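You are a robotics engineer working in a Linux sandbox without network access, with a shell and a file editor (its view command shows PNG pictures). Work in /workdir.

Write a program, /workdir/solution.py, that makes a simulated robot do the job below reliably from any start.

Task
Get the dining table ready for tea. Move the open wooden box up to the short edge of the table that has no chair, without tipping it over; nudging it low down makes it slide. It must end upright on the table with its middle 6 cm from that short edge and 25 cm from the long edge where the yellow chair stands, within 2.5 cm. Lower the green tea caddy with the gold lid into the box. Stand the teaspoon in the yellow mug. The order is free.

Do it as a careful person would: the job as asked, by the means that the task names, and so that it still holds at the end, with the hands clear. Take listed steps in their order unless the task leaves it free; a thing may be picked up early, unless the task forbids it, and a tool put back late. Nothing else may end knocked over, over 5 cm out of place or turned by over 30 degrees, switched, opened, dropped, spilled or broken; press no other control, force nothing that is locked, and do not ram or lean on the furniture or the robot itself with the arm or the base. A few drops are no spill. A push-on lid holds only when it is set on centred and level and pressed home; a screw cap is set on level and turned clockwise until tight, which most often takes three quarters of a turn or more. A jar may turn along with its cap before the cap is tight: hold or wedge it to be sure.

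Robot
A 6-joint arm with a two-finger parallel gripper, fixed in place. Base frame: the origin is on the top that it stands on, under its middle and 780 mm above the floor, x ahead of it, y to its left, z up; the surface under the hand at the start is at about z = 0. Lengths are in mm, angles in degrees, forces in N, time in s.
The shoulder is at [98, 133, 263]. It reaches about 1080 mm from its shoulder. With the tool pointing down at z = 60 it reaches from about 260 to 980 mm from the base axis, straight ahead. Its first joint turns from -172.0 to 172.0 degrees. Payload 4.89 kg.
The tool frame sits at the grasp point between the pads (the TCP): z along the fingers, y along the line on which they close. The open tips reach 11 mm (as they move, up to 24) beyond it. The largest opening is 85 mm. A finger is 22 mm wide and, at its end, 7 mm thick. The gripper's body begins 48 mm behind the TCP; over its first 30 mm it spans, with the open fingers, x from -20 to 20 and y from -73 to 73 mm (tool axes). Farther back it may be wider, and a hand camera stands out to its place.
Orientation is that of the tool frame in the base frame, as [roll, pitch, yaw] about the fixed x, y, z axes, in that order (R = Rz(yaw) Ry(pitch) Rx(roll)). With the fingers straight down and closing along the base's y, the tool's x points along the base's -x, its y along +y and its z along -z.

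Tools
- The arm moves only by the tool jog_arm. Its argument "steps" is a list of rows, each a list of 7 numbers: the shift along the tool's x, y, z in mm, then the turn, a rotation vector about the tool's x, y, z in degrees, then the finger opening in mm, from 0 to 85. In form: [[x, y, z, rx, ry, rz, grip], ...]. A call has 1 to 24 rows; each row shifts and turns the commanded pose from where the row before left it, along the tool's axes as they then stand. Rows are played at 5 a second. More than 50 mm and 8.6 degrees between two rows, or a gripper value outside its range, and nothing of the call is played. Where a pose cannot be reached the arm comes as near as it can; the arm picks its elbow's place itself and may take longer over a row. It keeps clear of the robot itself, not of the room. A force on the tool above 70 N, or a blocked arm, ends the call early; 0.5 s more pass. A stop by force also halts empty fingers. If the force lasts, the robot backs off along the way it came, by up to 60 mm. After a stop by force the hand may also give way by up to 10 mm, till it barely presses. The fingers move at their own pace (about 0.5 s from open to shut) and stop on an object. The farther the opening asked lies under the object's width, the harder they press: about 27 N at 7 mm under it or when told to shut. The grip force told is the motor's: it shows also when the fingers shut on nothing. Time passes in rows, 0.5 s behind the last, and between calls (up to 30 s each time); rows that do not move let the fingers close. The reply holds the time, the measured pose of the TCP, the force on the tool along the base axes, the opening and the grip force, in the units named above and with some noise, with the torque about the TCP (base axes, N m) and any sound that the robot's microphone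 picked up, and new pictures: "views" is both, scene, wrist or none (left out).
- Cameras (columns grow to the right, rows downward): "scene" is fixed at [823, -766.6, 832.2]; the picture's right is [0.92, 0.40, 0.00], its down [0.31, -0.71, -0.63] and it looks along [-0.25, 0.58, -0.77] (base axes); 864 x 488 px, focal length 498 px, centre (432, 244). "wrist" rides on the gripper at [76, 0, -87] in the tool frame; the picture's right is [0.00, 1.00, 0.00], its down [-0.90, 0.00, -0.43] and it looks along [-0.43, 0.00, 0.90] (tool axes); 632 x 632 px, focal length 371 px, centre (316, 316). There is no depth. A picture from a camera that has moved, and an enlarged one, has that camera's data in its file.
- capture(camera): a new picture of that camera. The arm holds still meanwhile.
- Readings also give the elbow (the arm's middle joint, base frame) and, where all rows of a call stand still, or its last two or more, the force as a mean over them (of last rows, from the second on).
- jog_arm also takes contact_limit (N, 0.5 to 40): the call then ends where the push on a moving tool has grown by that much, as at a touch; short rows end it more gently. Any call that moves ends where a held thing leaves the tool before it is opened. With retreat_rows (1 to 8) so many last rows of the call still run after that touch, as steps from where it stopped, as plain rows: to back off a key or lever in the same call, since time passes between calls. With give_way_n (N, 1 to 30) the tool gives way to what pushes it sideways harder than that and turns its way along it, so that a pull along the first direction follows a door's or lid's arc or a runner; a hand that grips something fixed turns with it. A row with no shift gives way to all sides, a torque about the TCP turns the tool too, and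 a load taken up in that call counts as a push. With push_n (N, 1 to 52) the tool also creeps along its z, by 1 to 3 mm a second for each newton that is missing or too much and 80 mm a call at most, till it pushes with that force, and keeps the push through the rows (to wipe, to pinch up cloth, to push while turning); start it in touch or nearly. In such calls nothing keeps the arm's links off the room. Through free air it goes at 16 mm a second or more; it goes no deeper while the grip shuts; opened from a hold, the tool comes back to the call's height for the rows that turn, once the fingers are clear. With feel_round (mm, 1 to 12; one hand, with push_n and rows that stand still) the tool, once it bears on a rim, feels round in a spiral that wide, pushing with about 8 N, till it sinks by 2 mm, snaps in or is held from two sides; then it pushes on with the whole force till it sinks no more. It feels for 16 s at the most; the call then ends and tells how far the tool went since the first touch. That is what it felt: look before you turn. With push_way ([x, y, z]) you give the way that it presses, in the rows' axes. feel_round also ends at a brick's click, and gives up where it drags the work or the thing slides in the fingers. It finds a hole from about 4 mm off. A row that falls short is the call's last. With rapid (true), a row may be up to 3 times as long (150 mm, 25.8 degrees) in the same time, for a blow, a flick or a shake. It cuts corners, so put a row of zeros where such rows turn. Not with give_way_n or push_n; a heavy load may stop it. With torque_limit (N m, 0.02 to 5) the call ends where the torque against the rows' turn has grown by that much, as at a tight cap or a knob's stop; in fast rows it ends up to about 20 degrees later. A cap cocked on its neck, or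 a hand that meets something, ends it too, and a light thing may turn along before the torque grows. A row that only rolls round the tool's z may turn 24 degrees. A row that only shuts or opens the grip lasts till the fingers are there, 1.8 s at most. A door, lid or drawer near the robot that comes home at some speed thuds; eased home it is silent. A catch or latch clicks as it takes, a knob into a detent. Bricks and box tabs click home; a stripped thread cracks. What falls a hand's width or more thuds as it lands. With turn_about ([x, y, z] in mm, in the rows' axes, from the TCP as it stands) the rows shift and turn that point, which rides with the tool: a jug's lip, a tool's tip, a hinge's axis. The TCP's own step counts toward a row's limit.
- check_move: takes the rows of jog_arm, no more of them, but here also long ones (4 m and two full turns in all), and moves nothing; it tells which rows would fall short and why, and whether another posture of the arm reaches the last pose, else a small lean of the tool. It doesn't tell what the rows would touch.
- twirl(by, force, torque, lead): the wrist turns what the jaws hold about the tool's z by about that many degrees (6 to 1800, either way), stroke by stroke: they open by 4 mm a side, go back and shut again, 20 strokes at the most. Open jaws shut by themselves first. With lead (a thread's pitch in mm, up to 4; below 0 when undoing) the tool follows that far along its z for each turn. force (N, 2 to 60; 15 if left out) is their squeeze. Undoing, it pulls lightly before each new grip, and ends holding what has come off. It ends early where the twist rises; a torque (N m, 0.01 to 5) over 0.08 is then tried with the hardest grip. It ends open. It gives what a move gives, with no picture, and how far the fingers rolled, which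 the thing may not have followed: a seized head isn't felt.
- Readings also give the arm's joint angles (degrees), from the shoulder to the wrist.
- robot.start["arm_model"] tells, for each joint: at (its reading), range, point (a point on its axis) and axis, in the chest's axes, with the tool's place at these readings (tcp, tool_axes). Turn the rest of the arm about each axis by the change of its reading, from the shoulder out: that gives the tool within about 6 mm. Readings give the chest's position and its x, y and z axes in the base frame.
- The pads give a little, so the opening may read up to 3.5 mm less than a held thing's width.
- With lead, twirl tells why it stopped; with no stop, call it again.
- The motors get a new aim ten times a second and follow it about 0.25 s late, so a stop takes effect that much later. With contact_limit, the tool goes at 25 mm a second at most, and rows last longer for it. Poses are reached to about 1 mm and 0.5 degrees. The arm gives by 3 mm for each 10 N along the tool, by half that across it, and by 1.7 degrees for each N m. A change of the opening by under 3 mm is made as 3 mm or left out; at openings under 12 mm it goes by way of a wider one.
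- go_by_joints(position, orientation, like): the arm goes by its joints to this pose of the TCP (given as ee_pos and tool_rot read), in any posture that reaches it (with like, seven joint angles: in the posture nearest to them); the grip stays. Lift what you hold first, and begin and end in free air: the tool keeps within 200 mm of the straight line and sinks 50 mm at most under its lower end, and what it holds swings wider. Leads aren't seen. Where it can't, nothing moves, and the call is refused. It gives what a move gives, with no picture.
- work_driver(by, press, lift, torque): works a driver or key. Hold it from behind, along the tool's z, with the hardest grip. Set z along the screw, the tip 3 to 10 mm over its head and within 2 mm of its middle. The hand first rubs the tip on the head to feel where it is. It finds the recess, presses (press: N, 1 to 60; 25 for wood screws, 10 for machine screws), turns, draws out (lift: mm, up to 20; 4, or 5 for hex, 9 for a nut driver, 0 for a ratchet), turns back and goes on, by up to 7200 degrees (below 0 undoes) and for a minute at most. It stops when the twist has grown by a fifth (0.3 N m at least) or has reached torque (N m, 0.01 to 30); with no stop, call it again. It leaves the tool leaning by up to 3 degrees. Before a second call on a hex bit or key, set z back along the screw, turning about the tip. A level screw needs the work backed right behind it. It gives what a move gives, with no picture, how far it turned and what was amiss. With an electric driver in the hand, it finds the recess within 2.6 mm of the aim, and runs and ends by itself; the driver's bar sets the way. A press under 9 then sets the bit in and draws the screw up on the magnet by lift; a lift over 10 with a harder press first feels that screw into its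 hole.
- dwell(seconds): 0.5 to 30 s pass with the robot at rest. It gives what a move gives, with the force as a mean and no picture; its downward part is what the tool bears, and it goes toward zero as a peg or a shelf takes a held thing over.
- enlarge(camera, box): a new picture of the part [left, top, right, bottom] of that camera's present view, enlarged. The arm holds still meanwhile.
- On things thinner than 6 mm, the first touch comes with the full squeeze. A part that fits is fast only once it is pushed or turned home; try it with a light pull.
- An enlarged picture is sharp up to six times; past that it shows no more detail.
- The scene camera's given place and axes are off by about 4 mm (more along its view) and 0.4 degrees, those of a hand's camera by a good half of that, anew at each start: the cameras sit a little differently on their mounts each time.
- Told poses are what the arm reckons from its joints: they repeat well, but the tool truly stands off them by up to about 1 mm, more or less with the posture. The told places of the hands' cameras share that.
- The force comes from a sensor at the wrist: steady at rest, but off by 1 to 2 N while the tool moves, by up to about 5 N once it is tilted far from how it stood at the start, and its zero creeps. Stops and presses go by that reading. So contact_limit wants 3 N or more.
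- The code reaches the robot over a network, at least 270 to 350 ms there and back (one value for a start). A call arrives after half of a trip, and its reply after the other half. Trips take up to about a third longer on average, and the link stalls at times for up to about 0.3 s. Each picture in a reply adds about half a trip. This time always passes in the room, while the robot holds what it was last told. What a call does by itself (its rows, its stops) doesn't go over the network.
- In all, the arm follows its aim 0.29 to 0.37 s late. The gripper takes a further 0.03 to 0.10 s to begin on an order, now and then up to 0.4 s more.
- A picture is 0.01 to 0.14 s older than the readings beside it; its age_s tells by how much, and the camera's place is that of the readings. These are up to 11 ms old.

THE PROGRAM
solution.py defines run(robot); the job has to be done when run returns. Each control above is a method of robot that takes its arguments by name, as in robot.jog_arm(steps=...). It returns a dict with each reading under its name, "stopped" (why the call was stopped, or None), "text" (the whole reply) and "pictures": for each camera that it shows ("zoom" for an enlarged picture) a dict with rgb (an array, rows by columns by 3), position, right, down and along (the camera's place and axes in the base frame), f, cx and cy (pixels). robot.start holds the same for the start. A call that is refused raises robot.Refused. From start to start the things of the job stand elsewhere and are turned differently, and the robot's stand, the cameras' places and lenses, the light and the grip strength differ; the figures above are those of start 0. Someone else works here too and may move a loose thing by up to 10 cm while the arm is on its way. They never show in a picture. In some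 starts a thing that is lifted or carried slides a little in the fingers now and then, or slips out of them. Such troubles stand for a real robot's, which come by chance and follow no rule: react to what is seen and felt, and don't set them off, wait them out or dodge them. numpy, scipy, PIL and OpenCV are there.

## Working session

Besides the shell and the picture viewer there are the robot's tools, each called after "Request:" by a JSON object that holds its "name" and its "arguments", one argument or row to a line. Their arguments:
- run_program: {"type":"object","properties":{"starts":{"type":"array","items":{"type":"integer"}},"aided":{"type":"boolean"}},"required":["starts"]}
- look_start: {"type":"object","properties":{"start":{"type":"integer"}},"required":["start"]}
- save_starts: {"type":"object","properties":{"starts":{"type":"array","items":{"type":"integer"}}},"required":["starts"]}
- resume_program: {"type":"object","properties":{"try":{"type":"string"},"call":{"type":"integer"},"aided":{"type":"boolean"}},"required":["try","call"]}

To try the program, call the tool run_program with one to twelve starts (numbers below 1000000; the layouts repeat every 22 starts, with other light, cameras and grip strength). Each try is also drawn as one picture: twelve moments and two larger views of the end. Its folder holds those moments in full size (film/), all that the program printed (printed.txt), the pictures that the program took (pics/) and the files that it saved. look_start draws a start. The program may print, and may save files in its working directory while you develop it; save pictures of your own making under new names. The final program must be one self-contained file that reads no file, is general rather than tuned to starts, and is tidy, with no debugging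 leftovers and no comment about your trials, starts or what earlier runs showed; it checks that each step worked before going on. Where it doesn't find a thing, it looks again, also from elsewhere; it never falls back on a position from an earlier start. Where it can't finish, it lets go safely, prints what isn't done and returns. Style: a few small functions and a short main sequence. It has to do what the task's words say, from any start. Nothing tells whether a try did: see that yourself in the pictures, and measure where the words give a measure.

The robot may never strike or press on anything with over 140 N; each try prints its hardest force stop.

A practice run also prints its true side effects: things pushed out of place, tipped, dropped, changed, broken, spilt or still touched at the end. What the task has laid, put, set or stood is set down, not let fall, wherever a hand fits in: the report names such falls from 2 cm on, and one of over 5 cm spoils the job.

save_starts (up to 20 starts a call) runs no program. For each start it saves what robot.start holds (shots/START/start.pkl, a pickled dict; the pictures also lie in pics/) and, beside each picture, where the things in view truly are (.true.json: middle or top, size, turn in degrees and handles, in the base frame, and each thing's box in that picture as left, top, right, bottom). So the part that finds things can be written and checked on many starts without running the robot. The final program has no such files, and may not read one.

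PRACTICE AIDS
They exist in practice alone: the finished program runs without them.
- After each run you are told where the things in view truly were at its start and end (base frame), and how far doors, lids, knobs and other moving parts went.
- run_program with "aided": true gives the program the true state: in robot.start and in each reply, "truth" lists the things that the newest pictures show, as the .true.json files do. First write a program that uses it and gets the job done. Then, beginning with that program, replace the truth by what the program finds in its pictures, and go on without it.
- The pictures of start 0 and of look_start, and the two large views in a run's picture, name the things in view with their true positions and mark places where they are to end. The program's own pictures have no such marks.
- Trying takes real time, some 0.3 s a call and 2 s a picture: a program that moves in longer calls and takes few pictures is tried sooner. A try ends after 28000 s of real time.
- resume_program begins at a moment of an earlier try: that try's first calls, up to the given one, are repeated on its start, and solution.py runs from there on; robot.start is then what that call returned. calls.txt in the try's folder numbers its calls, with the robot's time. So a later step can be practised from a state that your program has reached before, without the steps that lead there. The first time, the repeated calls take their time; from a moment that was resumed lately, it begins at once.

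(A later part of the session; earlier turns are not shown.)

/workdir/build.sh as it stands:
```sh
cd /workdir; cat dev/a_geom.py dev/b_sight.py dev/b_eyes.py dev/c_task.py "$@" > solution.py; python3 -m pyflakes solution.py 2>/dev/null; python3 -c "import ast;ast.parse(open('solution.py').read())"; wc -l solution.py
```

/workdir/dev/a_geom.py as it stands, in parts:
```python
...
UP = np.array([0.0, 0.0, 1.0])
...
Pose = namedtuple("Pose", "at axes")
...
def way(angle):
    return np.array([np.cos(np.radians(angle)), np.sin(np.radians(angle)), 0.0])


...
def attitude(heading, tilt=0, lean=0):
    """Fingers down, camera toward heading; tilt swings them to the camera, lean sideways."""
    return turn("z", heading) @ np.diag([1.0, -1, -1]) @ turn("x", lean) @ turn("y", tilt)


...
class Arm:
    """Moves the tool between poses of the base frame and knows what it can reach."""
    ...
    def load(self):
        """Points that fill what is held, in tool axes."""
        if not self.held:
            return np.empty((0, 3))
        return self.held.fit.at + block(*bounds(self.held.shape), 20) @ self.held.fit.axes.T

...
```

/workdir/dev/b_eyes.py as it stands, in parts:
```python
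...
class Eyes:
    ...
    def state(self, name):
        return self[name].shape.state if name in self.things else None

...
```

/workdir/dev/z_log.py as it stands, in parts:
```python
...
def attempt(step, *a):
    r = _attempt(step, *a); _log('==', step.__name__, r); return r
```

```bash
cd /workdir && python3 - <<'E'
import json,glob
for s in range(22):
    o={}
    for f in glob.glob(f'shots/{s}/pics/*.true.json'):
        t=json.load(open(f));t=t if isinstance(t,list) else t['things']
        for x in t:
            if x['name'] not in('wooden tea box','green tea caddy','teaspoon','green tea caddy lid','dining table'): o[x['name']]=x.get('centre')
    m=o.pop('yellow mug');print(s,{k:v and [round(a-b) for a,b in zip(v,m)] for k,v in o.items()},end=' | ')
E
tail -12 runs/018_start12/calls.txt; tail -8 runs/018_start12/log.txt | cut -c1-150
cat > dev/exp6.py <<'E'


def run(robot):
    arm = Arm(robot)
    print(robot.start['ee_pos'], robot.start['joint angles'], robot.start['arm_model']['range'])
    for a in (-80, 0, 80):
        end = Pose(arm.pivot * [1, 1, 0] + 440 * way(a) + 440 * UP, attitude(a + 180))
        if not attempt(arm.travel, end, {}): print(arm.state['text'][:700])
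E
sh build.sh dev/z_log.py dev/exp6.py
```

```text
0 {'coaster': [-550, 117, -42]} | 1 {} | 2 {} | 3 {} | 4 {} | 5 {} | 6 {'coaster': [-550, 117, -42]} | 7 {} | 8 {} | 9 {} | 10 {} | 11 {'coaster': [-550, 117, -42]} | 12 {} | 13 {} | 14 {'coaster': [-550, 117, -42]} | 15 {} | 16 {} | 17 {} | 18 {} | 19 {} | 20 {} | 21 {} | 13 32.0 s jog_arm
14 34.1 s jog_arm
15 35.6 s jog_arm
16 41.2 s jog_arm
17 42.9 s jog_arm
18 46.2 s jog_arm
19 46.6 s capture
20 50.9 s jog_arm
21 51.2 s capture
22 54.2 s jog_arm
23 56.1 s jog_arm
24 57.4 s jog_arm
    find box [ 696.9 -374.5] 44.6 upright 0.95
    find mug [835.9 -14.5] -45.1 upright 0.94
v06 inspect caddy<inspect caddy 29 [ 421 -247  262] 85.1
    find caddy [ 392.3 -229.5] -122.2 shut 0.95
    feel False left [ 0.5  0.4 -0.1] F[0.1, 0.2, -0.7] w0.0
v07  46 [ 138 -434  441] 0.0 [caddy [326.0, -185.0, 48.0] y-35.0 t0]
v08  51 [501   0 439] 0.0 [lid [325.0, -185.0, 100.0] yNone tNone]
== sweep False
1006 solution.py
```

Request:
{"name": "run_program", "arguments": {
  "starts": [12],
  "aided": true
}}

```text
start 12: the program ran to its end; ended at 11 s after 3 calls; force stops 0; side effects: none; picture: runs/019_start12/film.png
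truly, at the start (base frame, mm): wooden tea box middle [697.0, -374.0, 43.0], turned -45.0 degrees; dining table top [329.0, 110.0, 0.0], turned -46.0 degrees; green tea caddy middle [393.0, -230.0, 48.0], turned -32.0 degrees; teaspoon middle [927.0, -167.0, 6.0], turned -102.0 degrees; yellow mug middle [848.0, -27.0, 46.0], turned -45.0 degrees; green tea caddy lid middle [392.0, -230.0, 100.0], turned to -0.0 degrees (shut 0.0, open 110.0)
truly, at the end (base frame, mm): wooden tea box middle [697.0, -374.0, 43.0], turned -45.0 degrees; dining table top [329.0, 110.0, 0.0], turned -46.0 degrees; green tea caddy middle [393.0, -230.0, 48.0], turned -32.0 degrees; teaspoon middle [927.0, -167.0, 6.0], turned -102.0 degrees; yellow mug middle [848.0, -27.0, 46.0], turned -45.0 degrees
truly, parts that move: green tea caddy lid turns from 0 (shut) to 110 (open) degrees: -0 at the start, -0 to -0 on the way, -0 at the end
[525.3, -150.7, 376.2] [-33.9, -2.1, 0.0, 102.4, 100.3, 90.0, -33.9] [[-170.0, 170.0], [-95.0, 112.0], [0.0, 0.0], [2.0, 164.0], [-66.0, 273.0], [-170.0, 170.0], [-175.0, 175.0]]
Trouble: the arm fell short of its aim.
clock: 10.6
ee_pos: [256.1, 290.1, 441.4]
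tool_rot: [-179.8, 0.1, -126.4]
contact_force: [-0.6, -0.1, -0.3]
wrist_torque: [0.02, -0.1, 0.0]
grip_width: 85.1
finger_force: 0.0
joint angles: [33.6, -23.3, 0.0, 108.9, 85.8, 90.2, -20.0]
elbow: [-84.0, -87.0, 653.1]
out of reach, approached as far as the arm can: row 10 (row 10: the arm would meet the robot's body; short by 11.0 mm and 2.0 degrees)
joints allow a turn about the tool's z of: [190.0, -150.0]
chest position: [0.0, -0.0, 263.0]
chest axes: [[1.0, 0.0001, 0.0], [-0.0001, 1.0, 0.0], [0.0, 0.0, 1.0]]
```

```bash
cd /workdir && cat build.sh && cat dev/a_geom.py
```

```text
cd /workdir; cat dev/a_geom.py dev/b_sight.py dev/b_eyes.py dev/c_task.py "$@" > solution.py; python3 -m pyflakes solution.py 2>/dev/null; python3 -c "import ast;ast.parse(open('solution.py').read())"; wc -l solution.py
"""Get the table ready for tea: spoon into the mug, caddy into the box, box to the edge.

Lengths are in mm and angles in degrees. Places lie on the table top, z = 0.
"""
from collections import namedtuple
from copy import copy
from functools import lru_cache
from itertools import product

import cv2
import numpy as np
from scipy.optimize import minimize
from scipy.spatial.transform import Rotation

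UP = np.array([0.0, 0.0, 1.0])
FROM_SHORT_EDGE, FROM_LONG_EDGE = 56, 255   # the aim: 60 and 250 are asked, within 25

BOX_LENGTH, BOX_WIDTH, BOX_HEIGHT, BOX_WALL = 200, 110, 85, 6
CADDY_WIDTH, LID_WIDTH, CADDY_HEIGHT = 72, 75.4, 102
HINGE = np.array([-38.0, 0, 96])        # of the caddy's lid, whose tab points along x
FOOT = np.array([-51.0, 0, 37])         # the bottom of a fallen caddy, whose lid points along x
MUG_RADIUS, MUG_HEIGHT, MUG_FLOOR = 39, 92, 4
SPOON_LENGTH = 134

OPEN, PUSH_OPENING, SPOON_OPENING, CADDY_GRIP = 85, 60, 32, 60
OVER_MUG, OVER_BOX = MUG_HEIGHT + 25, BOX_HEIGHT + 20
SPOON_HOLD = 22                         # from the handle's end
SPOON_LEAN = 20                         # from upright, as it is set into the mug
PAD_CORNER = np.array([-11.0, 0, 23])   # the fingertips' rear corner, in tool axes
CADDY_HOLD = 75                         # any lower and the knuckles touch the lid

Pose = namedtuple("Pose", "at axes")
# How a thing looks in one state: convex parts, each with a paint, the hindmost first.
Shape = namedtuple("Shape", "state parts")
# A thing's middle, and the way of its length, its lid, its handle or its bowl.
Place = namedtuple("Place", "at yaw shape", defaults=[None])
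# A thing in the fingers: its pose in tool axes, and the tool's pose where it was taken.
Held = namedtuple("Held", "name shape width fit origin")


class Trouble(Exception):
    """A step did not go as planned."""


# ---------------------------------------------------------------- geometry

def turn(axis, angle):
    return Rotation.from_euler(axis, angle, degrees=True).as_matrix()


def wrap(angle, period=360):
    return (angle + period / 2) % period - period / 2


def way(angle):
    return np.array([np.cos(np.radians(angle)), np.sin(np.radians(angle)), 0.0])


def bearing(vector):
    return np.degrees(np.arctan2(vector[1], vector[0]))


def gap(a, b):
    return np.linalg.norm((a - b)[..., :2], axis=-1)


def attitude(heading, tilt=0, lean=0):
    """Fingers down, camera toward heading; tilt swings them to the camera, lean sideways."""
    return turn("z", heading) @ np.diag([1.0, -1, -1]) @ turn("x", lean) @ turn("y", tilt)


def raised(pose, height):
    return Pose(pose.at + height * UP, pose.axes)


def backed(pose, distance):
    return Pose(pose.at - distance * pose.axes[:, 2], pose.axes)


def placed(parts, at, axes):
    return [(paint, at + points @ axes.T) for paint, points in parts]


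def bounds(shape):
    points = np.vstack([points for _, points in shape.parts])
    return points.min(axis=0), points.max(axis=0)


def block(low, high, spacing=1000):
    """Points of a cuboid: its corners, or a grid of the given spacing."""
    counts = np.ceil(np.abs(np.subtract(high, low)) / spacing).astype(int) + 1
    return np.array(list(product(*map(np.linspace, low, high, counts))))


def tip_reach(opening):
    return np.interp(opening, [0, 32, 55, 72, 85], [24, 23, 20, 16, 11])


def finger_blocks(opening, spacing=1000):
    """Cuboids that enclose the fingers and the palm, in tool axes."""
    half, tip = opening / 2, tip_reach(opening)
    finger = [block((-11, half, tip - 22), (11, half + 8, tip), spacing),
              block((-13, half, tip - 32), (13, half + 18, tip - 22), spacing),
              block((-19, half, -48), (19, half + 30, tip - 32), spacing),
              block((-20, 0, -78), (20, 50 + 0.55 * half, -48), spacing)]
    return finger + [part * [1, -1, 1] for part in finger]


@lru_cache(maxsize=None)
def hand_points(opening):
    """Points that fill the gripper and its camera, in tool axes."""
    return np.vstack([*finger_blocks(opening, 14),
                      block((-28, -40, -200), (28, 40, -78), 25),
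                      block((-40, -25, -200), (40, 25, -78), 25),
                      block((-56, -16, -115), (-32, 16, -79), 16),
                      block((40, -13, -115), (98, 13, -81), 16)])


def clearance(points, things):
    """The least distance from the points to the cuboids around the things; < 0: inside."""
    least = 1000.0
    for place in things.values():
        low, high = bounds(place.shape)
        local = (points - place.at) @ turn("z", place.yaw)
        beyond = np.maximum((low - local) - 1000 * UP, local - high)
        apart = np.linalg.norm(np.maximum(beyond, 0), axis=1) + np.minimum(beyond.max(axis=1), 0)
        least = min(least, apart.min())
    return least


# ---------------------------------------------------------------- the arm

class Arm:
    """Moves the tool between poses of the base frame and knows what it can reach."""

    def __init__(self, robot):
        self.robot, self.state, self.opening, self.held = robot, robot.start, OPEN, None
        model = robot.start["arm_model"]
        points = np.array(model["point"]) + robot.start["chest position"]
        across = np.array(model["axis"][1])
        links = np.linalg.norm(np.cross(np.diff(points, axis=0), across), axis=1)
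        tool = np.array(model["tcp"]) + robot.start["chest position"]
        centre = points[6] + (points[5] - points[6]) @ model["axis"][6] * np.array(model["axis"][6])
        self.pivot = points[0]
        self.offset = (centre - self.pivot) @ across
        self.stretch = links[2] + links[3]
        self.wrist = np.linalg.norm(centre - points[5])
        self.hand = np.linalg.norm(tool - centre)

    @property
    def pose(self):
        axes = Rotation.from_euler("xyz", self.state["tool_rot"], degrees=True).as_matrix()
        return Pose(np.array(self.state["ee_pos"]), axes)

    @property
    def width(self):
        return self.state["grip_width"]

    def load(self):
        """Points that fill what is held, in tool axes."""
        if not self.held:
            return np.empty((0, 3))
        return self.held.fit.at + block(*bounds(self.held.shape), 20) @ self.held.fit.axes.T

    def holding(self, point, at, axes):
        """The tool's pose that gives the held thing these axes, with this point of it there."""
        tool = axes @ self.held.fit.axes.T
        return Pose(at - axes @ point - tool @ self.held.fit.at, tool)

    def posture(self, pose):
        """The first and last joint's angles, the spare stretch, and the wrist's housings."""
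        x, _, z = pose.axes.T
        centre = pose.at - self.hand * z
        swing = bearing(centre - self.pivot) - np.degrees(
            np.arcsin(min(1, self.offset / gap(centre, self.pivot))))
        across = way(swing + 90)
        link = np.cross(z, across) / np.linalg.norm(np.cross(z, across))
        knee = centre - self.wrist * link
        roll = np.degrees(np.arctan2(np.cross(x, link) @ z, -link @ x))
        spare = self.stretch - np.linalg.norm(knee - self.offset * across - self.pivot)
        housings = np.array([centre, knee, knee - 70 * across, knee - 140 * across])
        return swing, roll, spare, housings

    def leeway(self, pose):
        """How far a pose is from the limits of the arm's stretch and of its last joint."""
        _, roll, spare, _ = self.posture(pose)
        return min(spare - 7, 2 * (171 - abs(roll)))

    def room(self, poses, things):
        """How far hand, wrist and load stay off the things at these poses; < 0: no way."""
        leeway = min(map(self.leeway, poses))
        points = np.vstack([hand_points(self.opening), self.load()])
        hand = np.vstack([pose.at + points @ pose.axes.T for pose in poses])
        housings = np.vstack([self.posture(pose)[3] for pose in poses])
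        return min(5 * leeway, clearance(hand, things), clearance(housings, things) - 55,
                   housings[:, 2].min() - 55)

    def unwound(self, pose):
        """Place, swing from upright and heading, the last counted as the wrist winds it."""
        axis = np.cross(pose.axes[:, 2], UP)
        sine = np.linalg.norm(axis)
        swing = axis / max(sine, 1e-9) * np.arctan2(sine, -pose.axes[2, 2])
        heading = bearing(Rotation.from_rotvec(-swing).apply(pose.axes[:, 0]))
        first, roll, _, _ = self.posture(pose)
        wound = first + 180 - roll
        return np.r_[pose.at, swing, wound + wrap(heading - wound)]

    def path(self, stops, step=45):
        """Poses on the straight ways between the stops, near enough to each other to be rows."""
        poses, states = list(stops[:1]), np.array([self.unwound(stop) for stop in stops])
        for first, change in zip(states, np.diff(states, axis=0)):
            angle = np.hypot(np.degrees(np.linalg.norm(change[3:6])), change[6])
            count = int(max(np.linalg.norm(change[:3]) / step, angle / 7.5)) + 1
            poses += [Pose(state[:3], Rotation.from_rotvec(state[3:6]).as_matrix() @ attitude(state[6]))
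                      for state in np.linspace(first, first + change, count + 1)[1:]]
        return poses

    def play(self, poses, **options):
        """Send the poses as rows; tell whether the robot stopped them."""
        rows = [[*(a.axes.T @ (b.at - a.at)),
                 *Rotation.from_matrix(a.axes.T @ b.axes).as_rotvec(degrees=True), self.opening]
                for a, b in zip(poses, poses[1:] + poses[-1:])]
        for first in range(0, len(rows), 24):
            steps = np.array(rows[first:first + 24], float).tolist()
            self.state = self.robot.jog_arm(steps=steps, **options)
            if self.held and self.width < self.held.width - 4:
                name, self.held = self.held.name, None
                raise Trouble(f"the {name} slipped out of the fingers")
            if self.state["stopped"]:
                return True
        return False

    def move(self, *stops, step=45):
        """Go through free air by way of these poses."""
        if self.play(self.path([self.pose, *stops], min(step, 25 if self.held else 45))):
            raise Trouble(f"the arm was stopped ({self.state['stopped']})")
        if np.linalg.norm(self.pose.at - stops[-1].at) > 8:
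            raise Trouble("the arm fell short of its aim")

    def feel(self, *stops, force=4, step=8):
        """Go slowly by way of these poses; tell whether the tool met something."""
        return self.play(self.path([self.pose, *stops], step), contact_limit=force)

    def at_height(self, pose, height):
        """The pose raised to a height, and drawn in toward the base if it takes that."""
        inward = way(bearing(self.pivot - pose.at))
        top = raised(pose, max(0, height - pose.at[2]))
        options = [Pose(top.at + back * inward, pose.axes) for back in range(0, 100, 5)]
        return next((option for option in options if self.leeway(option) > -2), top)

    def travel(self, end, things):
        """Go up, across and down to a pose, no higher than it takes to clear the things."""
        best = None
        for height in range(0, 400, 20):
            tops = [self.at_height(pose, height) for pose in (self.pose, end)]
            room = self.room(self.path(tops, 25), things)
            if best is None or room > best[0] + 1:
                best = room, tops
            if room >= 18:
                break
        if best[0] < -15:
            raise Trouble("there is no free way for the arm")
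        self.move(*best[1], end)

    def grip(self, opening):
        if opening > self.opening:
            self.held = None
        if opening != self.opening:
            self.opening = opening
            self.play([self.pose] * 2)
```

```bash
cd /workdir && cat dev/b_sight.py
```

```text
# ---------------------------------------------------------------- pictures

TABLE, WOOD, GOLD, GREEN, BLUE, PALE, GREY = range(7)

# How much each of these colours speaks for or against a kind of surface.
PAINTS = {"wood": (-2, 1, 0.4, 0.2, -1, 0.7, -0.3),
          "gold": (-1, -0.5, 1, -0.5, -1, 0.4, 0.1),
          "tilted gold": (-0.7, 0.4, 0.8, -0.7, -1, 0.4, 0),
          "green": (-1, -0.3, 0.2, 1, -1, 0.2, 0),
          "glaze": (-1, -0.3, 1, -1, -1, 0.8, 0.2),
          "china": (-1, 0, 0.4, -1, -1, 1, 1),
          "steel": (-1, 0, 0.7, 0, -1, 1, 1),
          "not steel": (0, 0, -0.7, 0, 0, -1, -1),
          "any": (0, 0, 0, 0, 0, 0, 0)}


def oval(length, width, height, ahead=0):
    return np.array([way(angle) * [length, width, 0] + [ahead, 0, height] for angle in range(0, 360, 20)])


def tin(width, low, high):
    """A square block with rounded corners."""
    return np.array([(width / 2 - 6) * np.sign(way(angle)) + 6 * way(angle) + height * UP
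                     for angle in range(15, 360, 30) for height in (low, high)])


def open_caddy(angle):
    axes, lid = turn("y", -angle), [("tilted gold", CADDY.parts[-1][1])]
    return Shape("open", CADDY.parts[:1] + placed(lid, HINGE - axes @ HINGE, axes))


def fallen_caddy(order):
    parts = [CADDY.parts[0], ("tilted gold", CADDY.parts[-1][1])]
    return Shape("fallen", placed(parts[::order], FOOT, turn("y", 90)))


BOX = Shape("upright", [("wood", block((-BOX_LENGTH / 2, -BOX_WIDTH / 2, 0),
                                       (BOX_LENGTH / 2, BOX_WIDTH / 2, BOX_HEIGHT)))])
MUG = Shape("upright", [("glaze", block((36, -6, 68), (66, 6, 78))),
                        ("glaze", block((64, -6, 36), (74, 6, 70))),
                        ("glaze", np.vstack([oval(36, 36, 2), oval(MUG_RADIUS, MUG_RADIUS, MUG_HEIGHT)])),
                        ("china", oval(35, 35, MUG_HEIGHT))])
CADDY = Shape("shut", [("green", tin(CADDY_WIDTH, 0, 92)),
                       ("gold", block((36, -11.5, 94), (45, 11.5, 97))),
                       ("gold", tin(LID_WIDTH, 92, CADDY_HEIGHT - 1))])
HANGING_CADDY = Shape("hanging", [("any", block((-110, -38, -100), (45, 38, CADDY_HEIGHT)))])
SPOON = Shape("lying", [("not steel", np.vstack([block((-73, -12, 2), (-72, 12, 2)), oval(28, 21, 6, 46)])),
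                        ("steel", np.array([[-67, -5.5, 2], [-67, 5.5, 2], [26, 3.2, 11], [26, -3.2, 11]])),
                        ("steel", oval(21, 13.5, 7, 46))])
STOOD_SPOON = Shape("stood", [("any", oval(55, 55, 130))])
SHAPES = {"box": [BOX], "mug": [MUG], "spoon": [SPOON],
          "caddy": [CADDY, *map(open_caddy, (35, 55, 80, 105)), fallen_caddy(1), fallen_caddy(-1)]}
LEAST_FIT = {"box": 0.45, "mug": 0.55, "caddy": 0.45, "spoon": 0.33}


def hsv(rgb, white):
    balanced = cv2.GaussianBlur(np.float32(rgb / white / 255), (3, 3), 0.6)
    return cv2.split(cv2.cvtColor(balanced, cv2.COLOR_RGB2HSV))


def calibrate(pictures, pose):
    """The grey floor's colour, the table's saturation, and how far aside the camera truly sits."""
    rgb = np.vstack([picture["rgb"][::4, ::4] for picture in pictures])
    high, low = rgb.max(axis=2), rgb.min(axis=2)
    white = np.median(rgb[(low > 70) & (high < 250) & (low > 0.72 * high)], axis=0)
    white /= white.mean()
    hue, saturation, _ = hsv(rgb, white)
    vivid = np.median(saturation[(hue < 28) & (saturation > 0.35)])

    last = pictures[-1]
    right, down, depth = np.array([last["right"], last["down"], last["along"]]) @ (pose.at - last["position"])
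    row = int(last["cy"] + last["f"] * down / depth)
    brightest = np.max([picture["rgb"][row - 35:row + 55].max(axis=2) for picture in pictures], axis=0)
    fingers = brightest < 0.62 * np.median(brightest)
    mirror = max(range(-40, 41), key=lambda shift: (fingers & np.roll(fingers[:, ::-1], shift, axis=1)).sum())
    return white, vivid, np.clip(right - mirror / 2 * depth / last["f"], -4, 4)


class View:
    """A wrist picture, sorted by colour; where the fingers are it has none."""

    def __init__(self, picture, pose, opening, calibration):
        white, vivid, aside = calibration
        self.eye = picture["position"] + aside * np.array(picture["right"])
        lens = [[picture["f"], 0, picture["cx"] - 0.5], [0, picture["f"], picture["cy"] - 0.5], [0, 0, 1]]
        self.matrix = np.array(lens) @ [picture["right"], picture["down"], picture["along"]]
        hue, saturation, value = hsv(picture["rgb"], white)
        hues = [24, 33, 38, 44, 60, 80, 170, 200, 300, 330]
        order = np.array([TABLE, WOOD, WOOD, GOLD, GOLD, GREEN, GREEN, BLUE, BLUE, TABLE])
        saturation *= value / (value + 0.03) / vivid
        strong, tinted = (np.interp(saturation, ramp, [0, 1]) for ramp in ([0.45, 0.65], [0.15, 0.3]))
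        shares = np.array([np.interp(hue, hues, order == colour) for colour in range(PALE)])
        pale = (tinted - strong) * (shares[WOOD] + shares[GOLD])
        self.colours = np.float32([*(strong * shares), pale, 1 - strong - pale])
        self.hide(pose.at + part @ pose.axes.T for part in finger_blocks(opening))
        brightness = cv2.GaussianBlur(np.log(np.float32(picture["rgb"]) + 50), (0, 0), 1.5)
        self.edges = np.hypot(*np.gradient(brightness, axis=(0, 1))).mean(axis=2)

    def hide(self, solids):
        """Take the colours out of the picture where these solids are in the way."""
        mask = np.zeros(self.colours.shape[1:], np.uint8)
        for points in solids:
            fill(mask, self.pixels(points), 1)
        self.colours *= 1 - cv2.dilate(mask, np.ones((9, 9)))

    def pixels(self, points):
        seen = (points - self.eye) @ self.matrix.T
        return seen[:, :2] / np.maximum(seen[:, 2:], 5)

    def ground(self, pixels, height):
        rays = np.c_[pixels, np.ones(len(pixels))] @ np.linalg.inv(self.matrix).T
        return self.eye + rays * (height - self.eye[2]) / np.minimum(rays[:, 2:], -1e-6)

    def sample(self, image, points):
        """What an image of this view holds toward these points."""
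        column, row = np.round(self.pixels(points)).astype(int).T
        inside = (column >= 0) & (column < image.shape[-1]) & (row >= 0) & (row < image.shape[-2])
        return image[..., row * inside, column * inside] * inside

    def match(self, parts):
        """How many pixels speak for these painted parts, and how many could."""
        outlines = [self.pixels(points) for _, points in parts]
        corners, size = np.vstack(outlines), self.colours.shape[:0:-1]
        left, top = np.clip(corners.min(axis=0), 0, size).astype(int)
        right, bottom = np.clip(corners.max(axis=0) + 2, 0, size).astype(int)
        if left == right or top == bottom:
            return np.zeros(2)
        labels = np.full((bottom - top, right - left), len(parts), np.uint8)
        for label, outline in enumerate(outlines):
            fill(labels, outline - [left, top], label)
        masks = np.float32(labels.ravel() == np.arange(len(parts))[:, None])
        counts = masks @ self.colours[:, top:bottom, left:right].reshape(len(self.colours), -1).T
        paints = np.array([PAINTS[paint] for paint, _ in parts])
        return np.array([(counts * paints).sum(), counts.sum(axis=1) @ paints.max(axis=1)])

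    def over(self, table, height):
        """This view without the pixels that nothing so high on the table could cover."""
        shape = self.colours.shape[1:]
        pixels = np.argwhere(np.ones(shape))[:, ::-1]
        margins = [table.margin(self.ground(pixels, z)) for z in (0, height)]
        view = copy(self)
        view.colours = self.colours * (np.maximum(*margins) > max(12 - height / 3, -14)).reshape(shape)
        return view

    def patches(self, paint, height):
        """The middles and long ways of the larger patches of a paint."""
        mask = np.uint8(np.tensordot(PAINTS[paint], self.colours, 1) > 0.35)
        _, labels, sizes, _ = cv2.connectedComponentsWithStats(cv2.medianBlur(mask, 3))
        places = []
        for label in 1 + np.argsort(-sizes[1:, cv2.CC_STAT_AREA])[:8]:
            if sizes[label, cv2.CC_STAT_AREA] > 60:
                points = self.ground(np.argwhere(labels == label)[:, ::-1], height)
                middle, _, angle = cv2.minAreaRect(np.float32(points[:, :2]))
                places.append(Place(np.r_[middle, 0], angle))
        return places


def fill(image, outline, value):
    hull = cv2.convexHull(np.int32(np.clip(outline, -5000, 5000) * 16))
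    cv2.fillConvexPoly(image, hull, value, shift=4)


def agreement(views, place):
    """How many pixels speak for a thing at this place, and how many could."""
    parts = placed(place.shape.parts, place.at, turn("z", place.yaw))
    return sum(view.match(parts) for view in views)


def share(count, possible):
    return count / (possible + 100)


def likeliest(views, places):
    return max(places, key=lambda place: agreement(views, place)[0], default=None)


def polish(views, start, step, stiffness=0, bar=0):
    """The best place near a given one; each mm off costs the stiffness, each pixel the bar."""
    def shifted(change):
        return Place(start.at + change * [1, 1, 0], start.yaw + change[2], start.shape)

    def cost(change):
        return stiffness * np.linalg.norm(change) + agreement(views, shifted(change)) @ [-1, bar]

    options = {"initial_simplex": step * np.eye(4, 3, -1), "xatol": step / 20, "fatol": np.inf}
    return shifted(minimize(cost, np.zeros(3), method="Nelder-Mead", options=options).x)


def find(name, views, table):
    """Where and how a thing stands on the table; None if nothing in the pictures fits it."""
    views = [view.over(table, max(bounds(shape)[1][2] for shape in SHAPES[name])) for view in views]
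    heights = {paint: points[:, 2].mean() for paint, points in SHAPES[name][0].parts if paint != "not steel"}
    patches = [patch for view in views for paint, height in heights.items()
               for patch in view.patches(paint, height) if table.margin(patch.at) > 0]
    places = []
    for shape in SHAPES[name]:
        starts = [likeliest(views, [Place(at, yaw + angle, shape) for angle in range(0, 360, 30)])
                  for at, yaw, _ in patches]
        starts.sort(key=lambda start: -agreement(views, start)[0])
        roughs = [polish(views, start, 8) for start in starts[:36 // len(SHAPES[name])]]
        if rough := likeliest(views, [rough for rough in roughs if table.margin(rough.at) > 12]):
            places += [polish(views, rough._replace(yaw=rough.yaw + quarter), 4) for quarter in (0, 90, 180, 270)]
    best = likeliest(views, places)
    return best if best and share(*agreement(views, best)) > LEAST_FIT[name] else None


class Table:
    """The table's end that has no chair: its edges, and where the box is to stand."""

    def __init__(self, views, pivot):
        points = block((-1300, -1300, 0), (1300, 1300, 0), 5) + pivot * [1, 1, 0]
        colours = sum(view.sample(view.colours, points) for view in views)
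        seen = colours.sum(axis=0) > 0.5
        points, colours = points[seen], colours[:, seen] / colours[:, seen].sum(axis=0)
        votes = colours[TABLE] - colours[BLUE] - colours[GREY]
        middle = np.median(points[votes > 0.5], axis=0)
        yaw = max(np.arange(0, 90, 2.0), key=lambda yaw: self.edges(points[::7], votes[::7], middle, yaw)[0])
        yaw = max(yaw + np.arange(-2, 2, 0.2), key=lambda yaw: self.edges(points, votes, middle, yaw)[0])
        _, self.ways, self.limits = self.edges(points, votes, middle, yaw)
        beyond = points @ self.ways.T - self.limits
        strips = (beyond > 20) & (beyond < 350) & (np.roll(beyond, 1, 1) < 0) & (np.roll(beyond, -1, 1) < 0)
        yellow, blue = (colours[[GOLD, BLUE]] @ strips) / (strips.sum(axis=0) + 1)
        free = np.argmin(np.where(strips.sum(axis=0) > 3000, yellow + blue, 2))
        chair = max((free + 1) % 4, (free - 1) % 4, key=lambda side: yellow[side])
        self.goal = Place((self.limits[free] - FROM_SHORT_EDGE) * self.ways[free]
                          + (self.limits[chair] - FROM_LONG_EDGE) * self.ways[chair],
                          bearing(self.ways[chair]))

    @staticmethod
    def edges(points, votes, middle, yaw):
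        """The rectangle of this yaw that holds the most votes: their sum, and its sides."""
        ways = np.array([way(yaw + quarter) for quarter in (0, 90, 180, 270)])
        spans, limits = (points - middle) @ ways.T, np.full(4, 250)
        for side in 2 * [0, 1, 2, 3]:
            within = np.delete(spans < limits, side, axis=1).all(axis=1) & (spans[:, side] > 0)
            limits[side] = np.bincount(spans[within, side].astype(int), votes[within]).cumsum().argmax() + 1
        return votes[(spans < limits).all(axis=1)].sum(), ways, limits + ways @ middle

    def margin(self, points):
        """How far inside the table's edges the points lie."""
        return (self.limits - points @ self.ways.T).min(axis=-1)
```

```bash
cd /workdir && cat dev/b_eyes.py dev/c_task.py
```

```text
def floor_pattern(view, mug):
    """How sharp the edges on the mug's floor are; that of an empty mug is plain."""
    floor = np.vstack([oval(radius, radius, MUG_FLOOR) for radius in range(4, 19)]) + mug.at
    seen = gap(view.ground(view.pixels(floor), MUG_HEIGHT), mug.at) < 27
    return np.percentile(view.sample(view.edges, floor[seen]), 90) if seen.any() else 0


def spoon_has_slid(view, parts):
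    """Tell whether the held spoon's bowl fails to show as an outline near where it should be."""
    edges, bowl = cv2.dilate(view.edges, np.ones((7, 7))), parts[-1][1]
    shifts = block((-4, -4, -4), (4, 4, 4), 2)
    return max(np.percentile(view.sample(edges, bowl + shift), 30) for shift in shifts) < 0.028


def caddy_has_slid(view, parts):
    """Tell whether the held caddy fails to show where it should be, or rather shows lower."""
    here, lower = (share(*view.match(placed(parts, -drop * UP, np.eye(3)))) for drop in (0, 30))
    return here < max(lower, 0.35)


class Eyes:
    """Looks with the wrist camera and keeps the places of the things."""

    def __init__(self, robot, arm):
        self.robot, self.arm = robot, arm
        self.things, self.calibration, self.table = {}, None, None

    def __getitem__(self, name):
        if name not in self.things:
            raise Trouble(f"the {name} is nowhere to be seen")
        return self.things[name]

    def state(self, name):
        return self[name].shape.state if name in self.things else None

    def others(self, *names):
        return {name: place for name, place in self.things.items() if name not in names}

    def shoot(self):
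        return self.robot.capture(camera="wrist")["pictures"]["wrist"], self.arm.pose, self.arm.width

    def look(self):
        """A new view, without what is held; up in the air that must still sit as it was taken."""
        view, held = View(*self.shoot(), self.calibration), self.arm.held
        if held:
            parts = placed(placed(held.shape.parts, *held.fit), *self.arm.pose)
            has_slid = spoon_has_slid if held.name == "spoon" else caddy_has_slid
            if parts[0][1][:, 2].min() > BOX_HEIGHT and has_slid(view, parts):
                raise Trouble(f"the {held.name} has slid in the fingers")
            view.hide(points for paint, points in parts if paint != "not steel")
        return view

    def sweep(self, radius, height, bearings):
        """Views from an arc high over the table."""
        shots = []
        for angle in bearings[::1 if bearing(self.arm.pose.at) < 0 else -1]:
            at = self.arm.pivot * [1, 1, 0] + radius * way(angle) + height * UP
            self.arm.travel(Pose(at, attitude(angle + 180)), self.things)
            shots.append(self.shoot())
        self.calibration = self.calibration or calibrate([shot[0] for shot in shots], self.arm.pose)
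        return [View(*shot, self.calibration) for shot in shots]

    def survey(self):
        """Find the table and the things on it; for what is missing, look again from elsewhere."""
        self.things = {}
        self.arm.grip(OPEN)
        for radius, height, widest, count in ((560, 520, 70, 5), (700, 380, 75, 7), (440, 440, 80, 6)):
            views = self.sweep(radius, height, np.linspace(-widest, widest, count))
            self.table = self.table or Table(views, self.arm.pivot)
            for name in SHAPES.keys() - self.things.keys():
                if place := find(name, views, self.table):
                    self.things[name] = place
            if "mug" in self.things and "spoon" not in self.things:
                self.inspect("mug")
            if self.things.keys() == SHAPES.keys():
                return

    def inspect(self, name):
        """Find a thing anew from close above it, or from beside what is held."""
        at, aside = self[name].at, 100 if self.arm.held else 0
        headings = bearing(self.arm.pivot - at) + np.array([0, 45, -45, 90, -90, 135, -135])
        poses = [Pose(at - ahead * way(heading) + aside * way(heading + 90) + 260 * UP, attitude(heading))
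                 for ahead in (30, -20, -70, -140) for heading in headings]
        self.arm.travel(next((pose for pose in poses if self.arm.leeway(pose) > 5), poses[-7]), self.things)
        view = self.look()
        place = find(name, [view], self.table)
        if not place:
            raise Trouble(f"the {name} is not where it was")
        self.things[name] = place
        if name == "mug" and self.state("spoon") != "lying" and not self.arm.held:
            self.things.pop("spoon", None)
            if floor_pattern(view, place) > 0.045:
                self.things["spoon"] = place._replace(shape=STOOD_SPOON)

    def stayed(self, name, tolerance):
        """Tell whether a thing has stayed, as far as the hand sees it, and correct its place."""
        last = self[name]
        views = [self.look().over(self.table, bounds(last.shape)[1][2])]
        count, possible = agreement(views, last)
        if possible < 1500:
            return True
        place = polish(views, last, 5, 0.004 * abs(count), max(0, 0.6 * count / possible))
        if share(*agreement(views, place)) < 0.2 or gap(place.at, last.at) > tolerance:
            return False
        self.things[name] = place
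        return True


# ---------------------------------------------------------------- handling

def roomiest(arm, options, hover, things, purpose):
    """Of (pose, merit) options, the pose that best leaves room to come down to it."""
    rooms = [arm.room([raised(pose, height) for height in np.linspace(0, hover, 4)], things)
             for pose, _ in options]
    scores = [min(room, 20) + merit if room > 2 else -np.inf for room, (_, merit) in zip(rooms, options)]
    if max(scores) == -np.inf:
        raise Trouble(f"there is no room to {purpose}")
    return options[np.argmax(scores)][0]


def free_spots(arm, eyes):
    """Points of the table near the hand that lie well off its edges and its things."""
    spots = block((-300, -300, 0), (300, 300, 0), 50) + arm.pose.at * [1, 1, 0]
    return sorted(spots, key=lambda spot: 0.2 * gap(spot, arm.pose.at) - min(
        150, eyes.table.margin(spot), clearance(spot[None], eyes.things), gap(spot, arm.pivot) - 300))[:8]


def approach(arm, eyes, name, plan, hover, low=0):
    """Come down to a pose planned on a thing, which may get moved meanwhile."""
    confirmed = 0
    for _ in range(6):
        arm.travel(raised(plan(arm, eyes), hover), eyes.things)
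        if eyes.stayed(name, 15) or confirmed:
            pose = plan(arm, eyes)
            arm.travel(raised(pose, hover), eyes.things)
            if not arm.feel(raised(pose, low)) and (eyes.stayed(name, 7) or confirmed > 1):
                return pose
            arm.move(raised(pose, hover))
        before = eyes[name]
        eyes.inspect(name)
        confirmed = confirmed + 1 if gap(before.at, eyes[name].at) < 6 else 0
    raise Trouble(f"the way to the {name} is blocked")


def take(arm, eyes, name, opening, widths):
    """Shut the fingers on a thing, which centres it between them, and make sure of the grip."""
    arm.grip(opening)
    if not widths[0] < arm.width < widths[1]:
        raise Trouble(f"the fingers did not get the {name}")
    place, (at, axes) = eyes.things.pop(name), arm.pose
    yaw = place.yaw + wrap(bearing(axes[:, 1]) - place.yaw, 90)
    fit = Pose((place.at - at) @ axes * [1, 0, 1], axes.T @ turn("z", yaw))
    arm.held = Held(name, place.shape, arm.width, fit, arm.pose)


def set_down(arm, depth, force=4):
    """Lower what is held until it stands."""
    if not arm.feel(raised(arm.pose, -depth), force=force, step=3):
        raise Trouble(f"the {arm.held.name} did not come to stand")


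def release(arm, opening):
    arm.grip(opening)
    clear = backed(arm.pose, 60)
    arm.move(clear, arm.at_height(clear, clear.at[2] + 50), step=20)


def let_go(arm, eyes):
    """Set what is held down on the table, and raise the open hand."""
    if arm.held and arm.held.shape.state == "shut":
        land_caddy(arm, eyes)
    elif arm.held:
        arm.travel(raised(arm.held.origin, 120), eyes.things)
        arm.feel(raised(arm.held.origin, -5), step=5)
    arm.grip(min(OPEN, max(arm.opening, arm.width + 20)))
    arm.move(arm.at_height(arm.pose, 240))


# ---------------------------------------------------------------- the spoon

def plan_spoon_grip(arm, eyes):
    """A pinch near the handle's end, tilted toward the bowl as far as there is room."""
    spoon = eyes["spoon"]
    hold = spoon.at - (SPOON_LENGTH / 2 - SPOON_HOLD) * way(spoon.yaw)
    options = [(Pose(hold - axes @ PAD_CORNER, axes), 0.5 * tilt - 0.7 * abs(askew))
               for tilt, askew in product((30, 20, 10, 0, -10), (0, 6, -6, 12, -12))
               for axes in [attitude(spoon.yaw + askew, tilt)]]
    return roomiest(arm, options, 120, eyes.others("spoon"), "pinch the spoon")


def plan_spoon_stand(arm, eyes):
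    """The pose that stands the held spoon on the mug's floor, leaning as it will stay."""
    mug, options = eyes["mug"], []
    for aside in range(-120, 121, 20):
        heading = bearing(arm.pivot - mug.at) + aside
        pose = arm.holding([SPOON_LENGTH / 2, 0, 5], mug.at + 12 * way(heading) + MUG_FLOOR * UP,
                           turn("z", heading) @ turn("y", 90 - SPOON_LEAN))
        options.append((pose, -0.05 * abs(aside)))
    return roomiest(arm, options, OVER_MUG, eyes.others("mug"), "stand the spoon in the mug")


def pick_spoon(arm, eyes):
    """Find the table with the fingertips on both sides of the handle, and pinch it."""
    arm.grip(SPOON_OPENING)
    pose = approach(arm, eyes, "spoon", plan_spoon_grip, 110, 14)
    if not arm.feel(raised(pose, -6), step=2) or arm.pose.at[2] > pose.at[2] + 9:
        raise Trouble("the fingertips did not find the table")
    arm.move(raised(arm.pose, 1))
    take(arm, eyes, "spoon", 0, (4, 18))
    arm.move(raised(arm.pose, 40), step=15)


def stand_spoon(arm, eyes):
    """Take the spoon by its handle and set it down in the mug, bowl first."""
    eyes.inspect("mug")
    if spoon_stands(eyes):
        return
    pick_spoon(arm, eyes)
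    approach(arm, eyes, "mug", plan_spoon_stand, OVER_MUG, 30)
    set_down(arm, 50, force=3)
    eyes.things["spoon"] = eyes["mug"]._replace(shape=STOOD_SPOON)
    release(arm, SPOON_OPENING)
    eyes.inspect("mug")


# ---------------------------------------------------------------- the caddy

def upright_poses(arm, at, yaw):
    """The two poses with the fingers down and closing across a yaw, the less wound one favoured."""
    poses = [Pose(at, attitude(heading)) for heading in (yaw, yaw + 180)]
    return [(pose, -0.01 * abs(arm.posture(pose)[1])) for pose in poses]


def plan_caddy_grip(arm, eyes):
    """The pose that takes the caddy by the two sides that have neither tab nor hinge."""
    options = upright_poses(arm, eyes["caddy"].at + CADDY_HOLD * UP, eyes["caddy"].yaw)
    return roomiest(arm, options, OVER_BOX, eyes.others("caddy"), "take the caddy")


def plan_caddy_drop(arm, eyes):
    """The pose that stands the caddy amid the box, the fingers toward its ends."""
    options = upright_poses(arm, eyes["box"].at + (CADDY_HOLD + BOX_WALL) * UP, eyes["box"].yaw + 90)
    return roomiest(arm, options, OVER_BOX, eyes.others("box", "caddy"), "lower the caddy into the box")


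def lower_caddy(arm, eyes):
    """Lower the caddy into the box until it stands on the box's floor."""
    eyes.inspect("box")
    mend_caddy(arm, eyes)
    if caddy_is_in(eyes):
        return
    arm.grip(OPEN)
    plan_caddy_drop(arm, eyes)
    approach(arm, eyes, "caddy", plan_caddy_grip, 65)
    take(arm, eyes, "caddy", CADDY_GRIP, (68, 80))
    arm.move(raised(arm.pose, OVER_BOX), step=15)
    eyes.look()
    approach(arm, eyes, "box", plan_caddy_drop, OVER_BOX, 35)
    set_down(arm, 45, force=5)
    eyes.things["caddy"] = Place(eyes["box"].at, eyes["box"].yaw + 90, CADDY)
    release(arm, OPEN)
    eyes.inspect("caddy")


def land_caddy(arm, eyes):
    """Touch down a caddy that may hang by its lid, and draw its hinge back until it stands."""
    arm.held = arm.held._replace(shape=HANGING_CADDY)
    back = -way(bearing(arm.pose.axes @ arm.held.fit.axes[:, 0]))
    options = [(Pose(spot - 40 * back + 150 * UP, arm.pose.axes), -rank)
               for rank, spot in enumerate(free_spots(arm, eyes))]
    pose = roomiest(arm, options, 60, eyes.things, "set the caddy down")
    arm.travel(raised(pose, 60), eyes.things)
    set_down(arm, 150, force=3)
    at, axes = arm.pose
    arm.feel(*[Pose(at + drawn * back - drawn ** 2 / 240 * UP, axes) for drawn in (20, 40, 60)], force=8)


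def plan_fallen_grip(arm, eyes):
    """A grip on the lying caddy's body, the hand leaning toward the lid."""
    caddy = eyes["caddy"]
    at = caddy.at + 5 * way(caddy.yaw) + 63 * UP
    options = [(Pose(at, attitude(caddy.yaw, -35)), 5), (Pose(at, attitude(caddy.yaw + 180, 35)), 0)]
    return roomiest(arm, options, 65, eyes.others("caddy"), "take the fallen caddy")


def right_caddy(arm, eyes):
    """Lift a fallen caddy, turn its lid up and set it down."""
    arm.grip(OPEN)
    approach(arm, eyes, "caddy", plan_fallen_grip, 65)
    take(arm, eyes, "caddy", CADDY_GRIP, (66, 80))
    arm.move(raised(arm.pose, 50), step=15)
    options = [(arm.holding(FOOT, spot, turn("z", yaw) @ turn("y", -90)), -rank)
               for rank, spot in enumerate(free_spots(arm, eyes)) for yaw in range(0, 360, 30)]
    pose = roomiest(arm, options, 110, eyes.things, "stand the caddy up")
    spot = pose.at + pose.axes @ (arm.held.fit.at + arm.held.fit.axes @ FOOT)
    arm.travel(raised(pose, 40), eyes.things)
    set_down(arm, 55)
    eyes.things["caddy"] = Place(spot, 0, CADDY)
    release(arm, OPEN)


def shut_caddy(arm, eyes):
    """Sweep an open lid shut from behind its hinge, and press it home."""
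    caddy = eyes["caddy"]
    hinge = caddy.at + turn("z", caddy.yaw) @ HINGE + BOX_WALL * caddy_is_in(eyes) * UP
    axes = attitude(bearing(arm.pivot - caddy.at))
    stops = [Pose(hinge + ahead * way(caddy.yaw) + (up + tip_reach(0)) * UP, axes)
             for ahead, up in ((-75, 95), (-75, 55), (20, 55), (42, 35), (52, 15), (52, -5))]
    arm.grip(0)
    arm.travel(stops[0], eyes.things)
    arm.feel(*stops[1:], force=7, step=4)
    arm.move(arm.at_height(arm.pose, 220))


def mend_caddy(arm, eyes):
    """Make sure that the caddy stands with its lid shut; after a slip it may not."""
    for _ in range(4):
        eyes.inspect("caddy")
        if eyes.state("caddy") == "shut":
            return
        (right_caddy if eyes.state("caddy") == "fallen" else shut_caddy)(arm, eyes)
    raise Trouble("the caddy does not stand with its lid shut")


# ---------------------------------------------------------------- the box

def box_track(box, goal, side):
    """The box's places on a gentle curve that ends level with the goal, or at it."""
    most = abs((goal.at - box.at) @ way(box.yaw + side)) / 8
    twist = np.clip(wrap(goal.yaw - box.yaw, 180), -most, most)
    ahead = turn("z", box.yaw + side + twist / 2)
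    length = max(1, (goal.at - box.at) @ way(box.yaw + side + twist))
    swerve = np.clip((goal.at - box.at) @ ahead[:, 1] / length, -length / 2400, length / 2400)
    track = []
    for part in np.linspace(0, 1, 12):
        bow = part * (1 - part)
        aside = swerve * part ** 2 * (3 - 2 * part) - np.radians(twist) * bow / 2
        track.append(Place(box.at + length * ahead @ [part, aside, 0],
                           box.yaw + twist * part + np.degrees(6 * swerve * bow), BOX))
    return track


def pushing(box, side, lean, back=0):
    """The pose with two fingertips low on one wall of the box, or so far back from it."""
    depth = back + (BOX_WIDTH if side % 180 else BOX_LENGTH) / 2
    axes = attitude(box.yaw + side + 180, -15, lean)
    tips = axes @ [-11, 0, tip_reach(PUSH_OPENING)]
    lowest = (hand_points(PUSH_OPENING) @ axes[2]).min()
    return Pose(box.at - depth * way(box.yaw + side) - tips * [1, 1, 0] + (12 - lowest) * UP, axes)


def rate_push(arm, box, goal, side, things):
    """A push on one wall: its merit (< 0: no room), its poses, and the box's new place."""
    track, options = box_track(box, goal, side), []
    swept = np.vstack([place.at + block(*bounds(BOX), 25) @ turn("z", place.yaw).T for place in track])
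    for lean in (0, 15, -15, 30, -30):
        poses = [pushing(box, side, lean, 14)] + [pushing(place, side, lean) for place in track]
        room = arm.room(poses + [raised(poses[0], 60), raised(poses[0], 110), raised(poses[-1], 110)], things)
        options.append((min(room, clearance(swept, things), 20) - 0.2 * abs(lean), poses, track[-1]))
    return max(options, key=lambda option: option[0])


def plan_push(arm, eyes):
    """The first of the one or two pushes that take the box to its goal: poses and new place."""
    box, goal = eyes["box"], eyes.table.goal
    things = eyes.others("box", "caddy" if caddy_is_in(eyes) else None)
    misses = {side: (goal.at - box.at) @ way(box.yaw + side) for side in (0, 180, 90, 270)}
    sides = [side for side, miss in misses.items() if miss >= min(5, max(misses.values()))]
    options = []
    for rank, side in enumerate(sides):
        merit, poses, after = rate_push(arm, box, goal, side, things)
        rest = [rate_push(arm, after, goal, other, things)[0] for other in sides
                if other != side and gap(after.at, goal.at) > 5]
        if merit > 0:
            options.append((min([merit, *rest]) - 5 * rank, poses, after))
    if not options:
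        raise Trouble("there is no room to push the box")
    return max(options, key=lambda option: option[0])[1:]


def slide_box(arm, eyes):
    """Nudge the box low down, along and then toward the short edge."""
    for _ in range(6):
        eyes.inspect("box")
        if box_is_there(eyes, 8):
            return
        arm.grip(PUSH_OPENING)
        first = approach(arm, eyes, "box", lambda arm, eyes: plan_push(arm, eyes)[0][0], 110)
        poses, after = plan_push(arm, eyes)
        if gap(poses[0].at, first.at) > 25:
            raise Trouble("the box needs another push than was planned")
        if arm.feel(*poses[1:], force=15, step=15):
            raise Trouble("the box met something")
        clear = Pose(arm.pose.at + 14 * way(bearing(arm.pose.axes[:, 0])), arm.pose.axes)
        arm.move(clear, arm.at_height(clear, clear.at[2] + 110), step=25)
        if caddy_is_in(eyes):
            eyes.things["caddy"] = eyes["caddy"]._replace(at=after.at)
        eyes.things["box"] = after


# ---------------------------------------------------------------- the job

def spoon_stands(eyes):
    return eyes.state("spoon") == "stood"


def caddy_is_in(eyes):
    return {"caddy", "box"} <= eyes.things.keys() and clearance(eyes["caddy"].at[None], {"box": eyes["box"]}) < -25


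def caddy_is_done(eyes):
    return caddy_is_in(eyes) and eyes.state("caddy") == "shut"


def box_is_there(eyes, tolerance=14):
    return "box" in eyes.things and gap(eyes["box"].at, eyes.table.goal.at) < tolerance


STEPS = [("stand the teaspoon in the mug", stand_spoon, spoon_stands),
         ("lower the caddy into the box", lower_caddy, caddy_is_done),
         ("move the box to the table's edge", slide_box, box_is_there)]


def attempt(step, *arguments):
    """Run a step; tell whether it went through."""
    try:
        step(*arguments)
    except Trouble as trouble:
        print(f"Trouble: {trouble}.")
        return False
    return True


def run(robot):
    arm = Arm(robot)
    eyes = Eyes(robot, arm)
    attempt(eyes.survey)
    for _ in range(5):
        for _, step, is_done in STEPS:
            if not is_done(eyes) and not attempt(step, arm, eyes):
                attempt(let_go, arm, eyes)
                attempt(eyes.survey)
        attempt(eyes.survey)
        undone = [words for words, _, is_done in STEPS if not is_done(eyes)]
        if not undone:
            break
    print("Not done: " + "; ".join(undone) if undone else "The table is ready for tea.")
```

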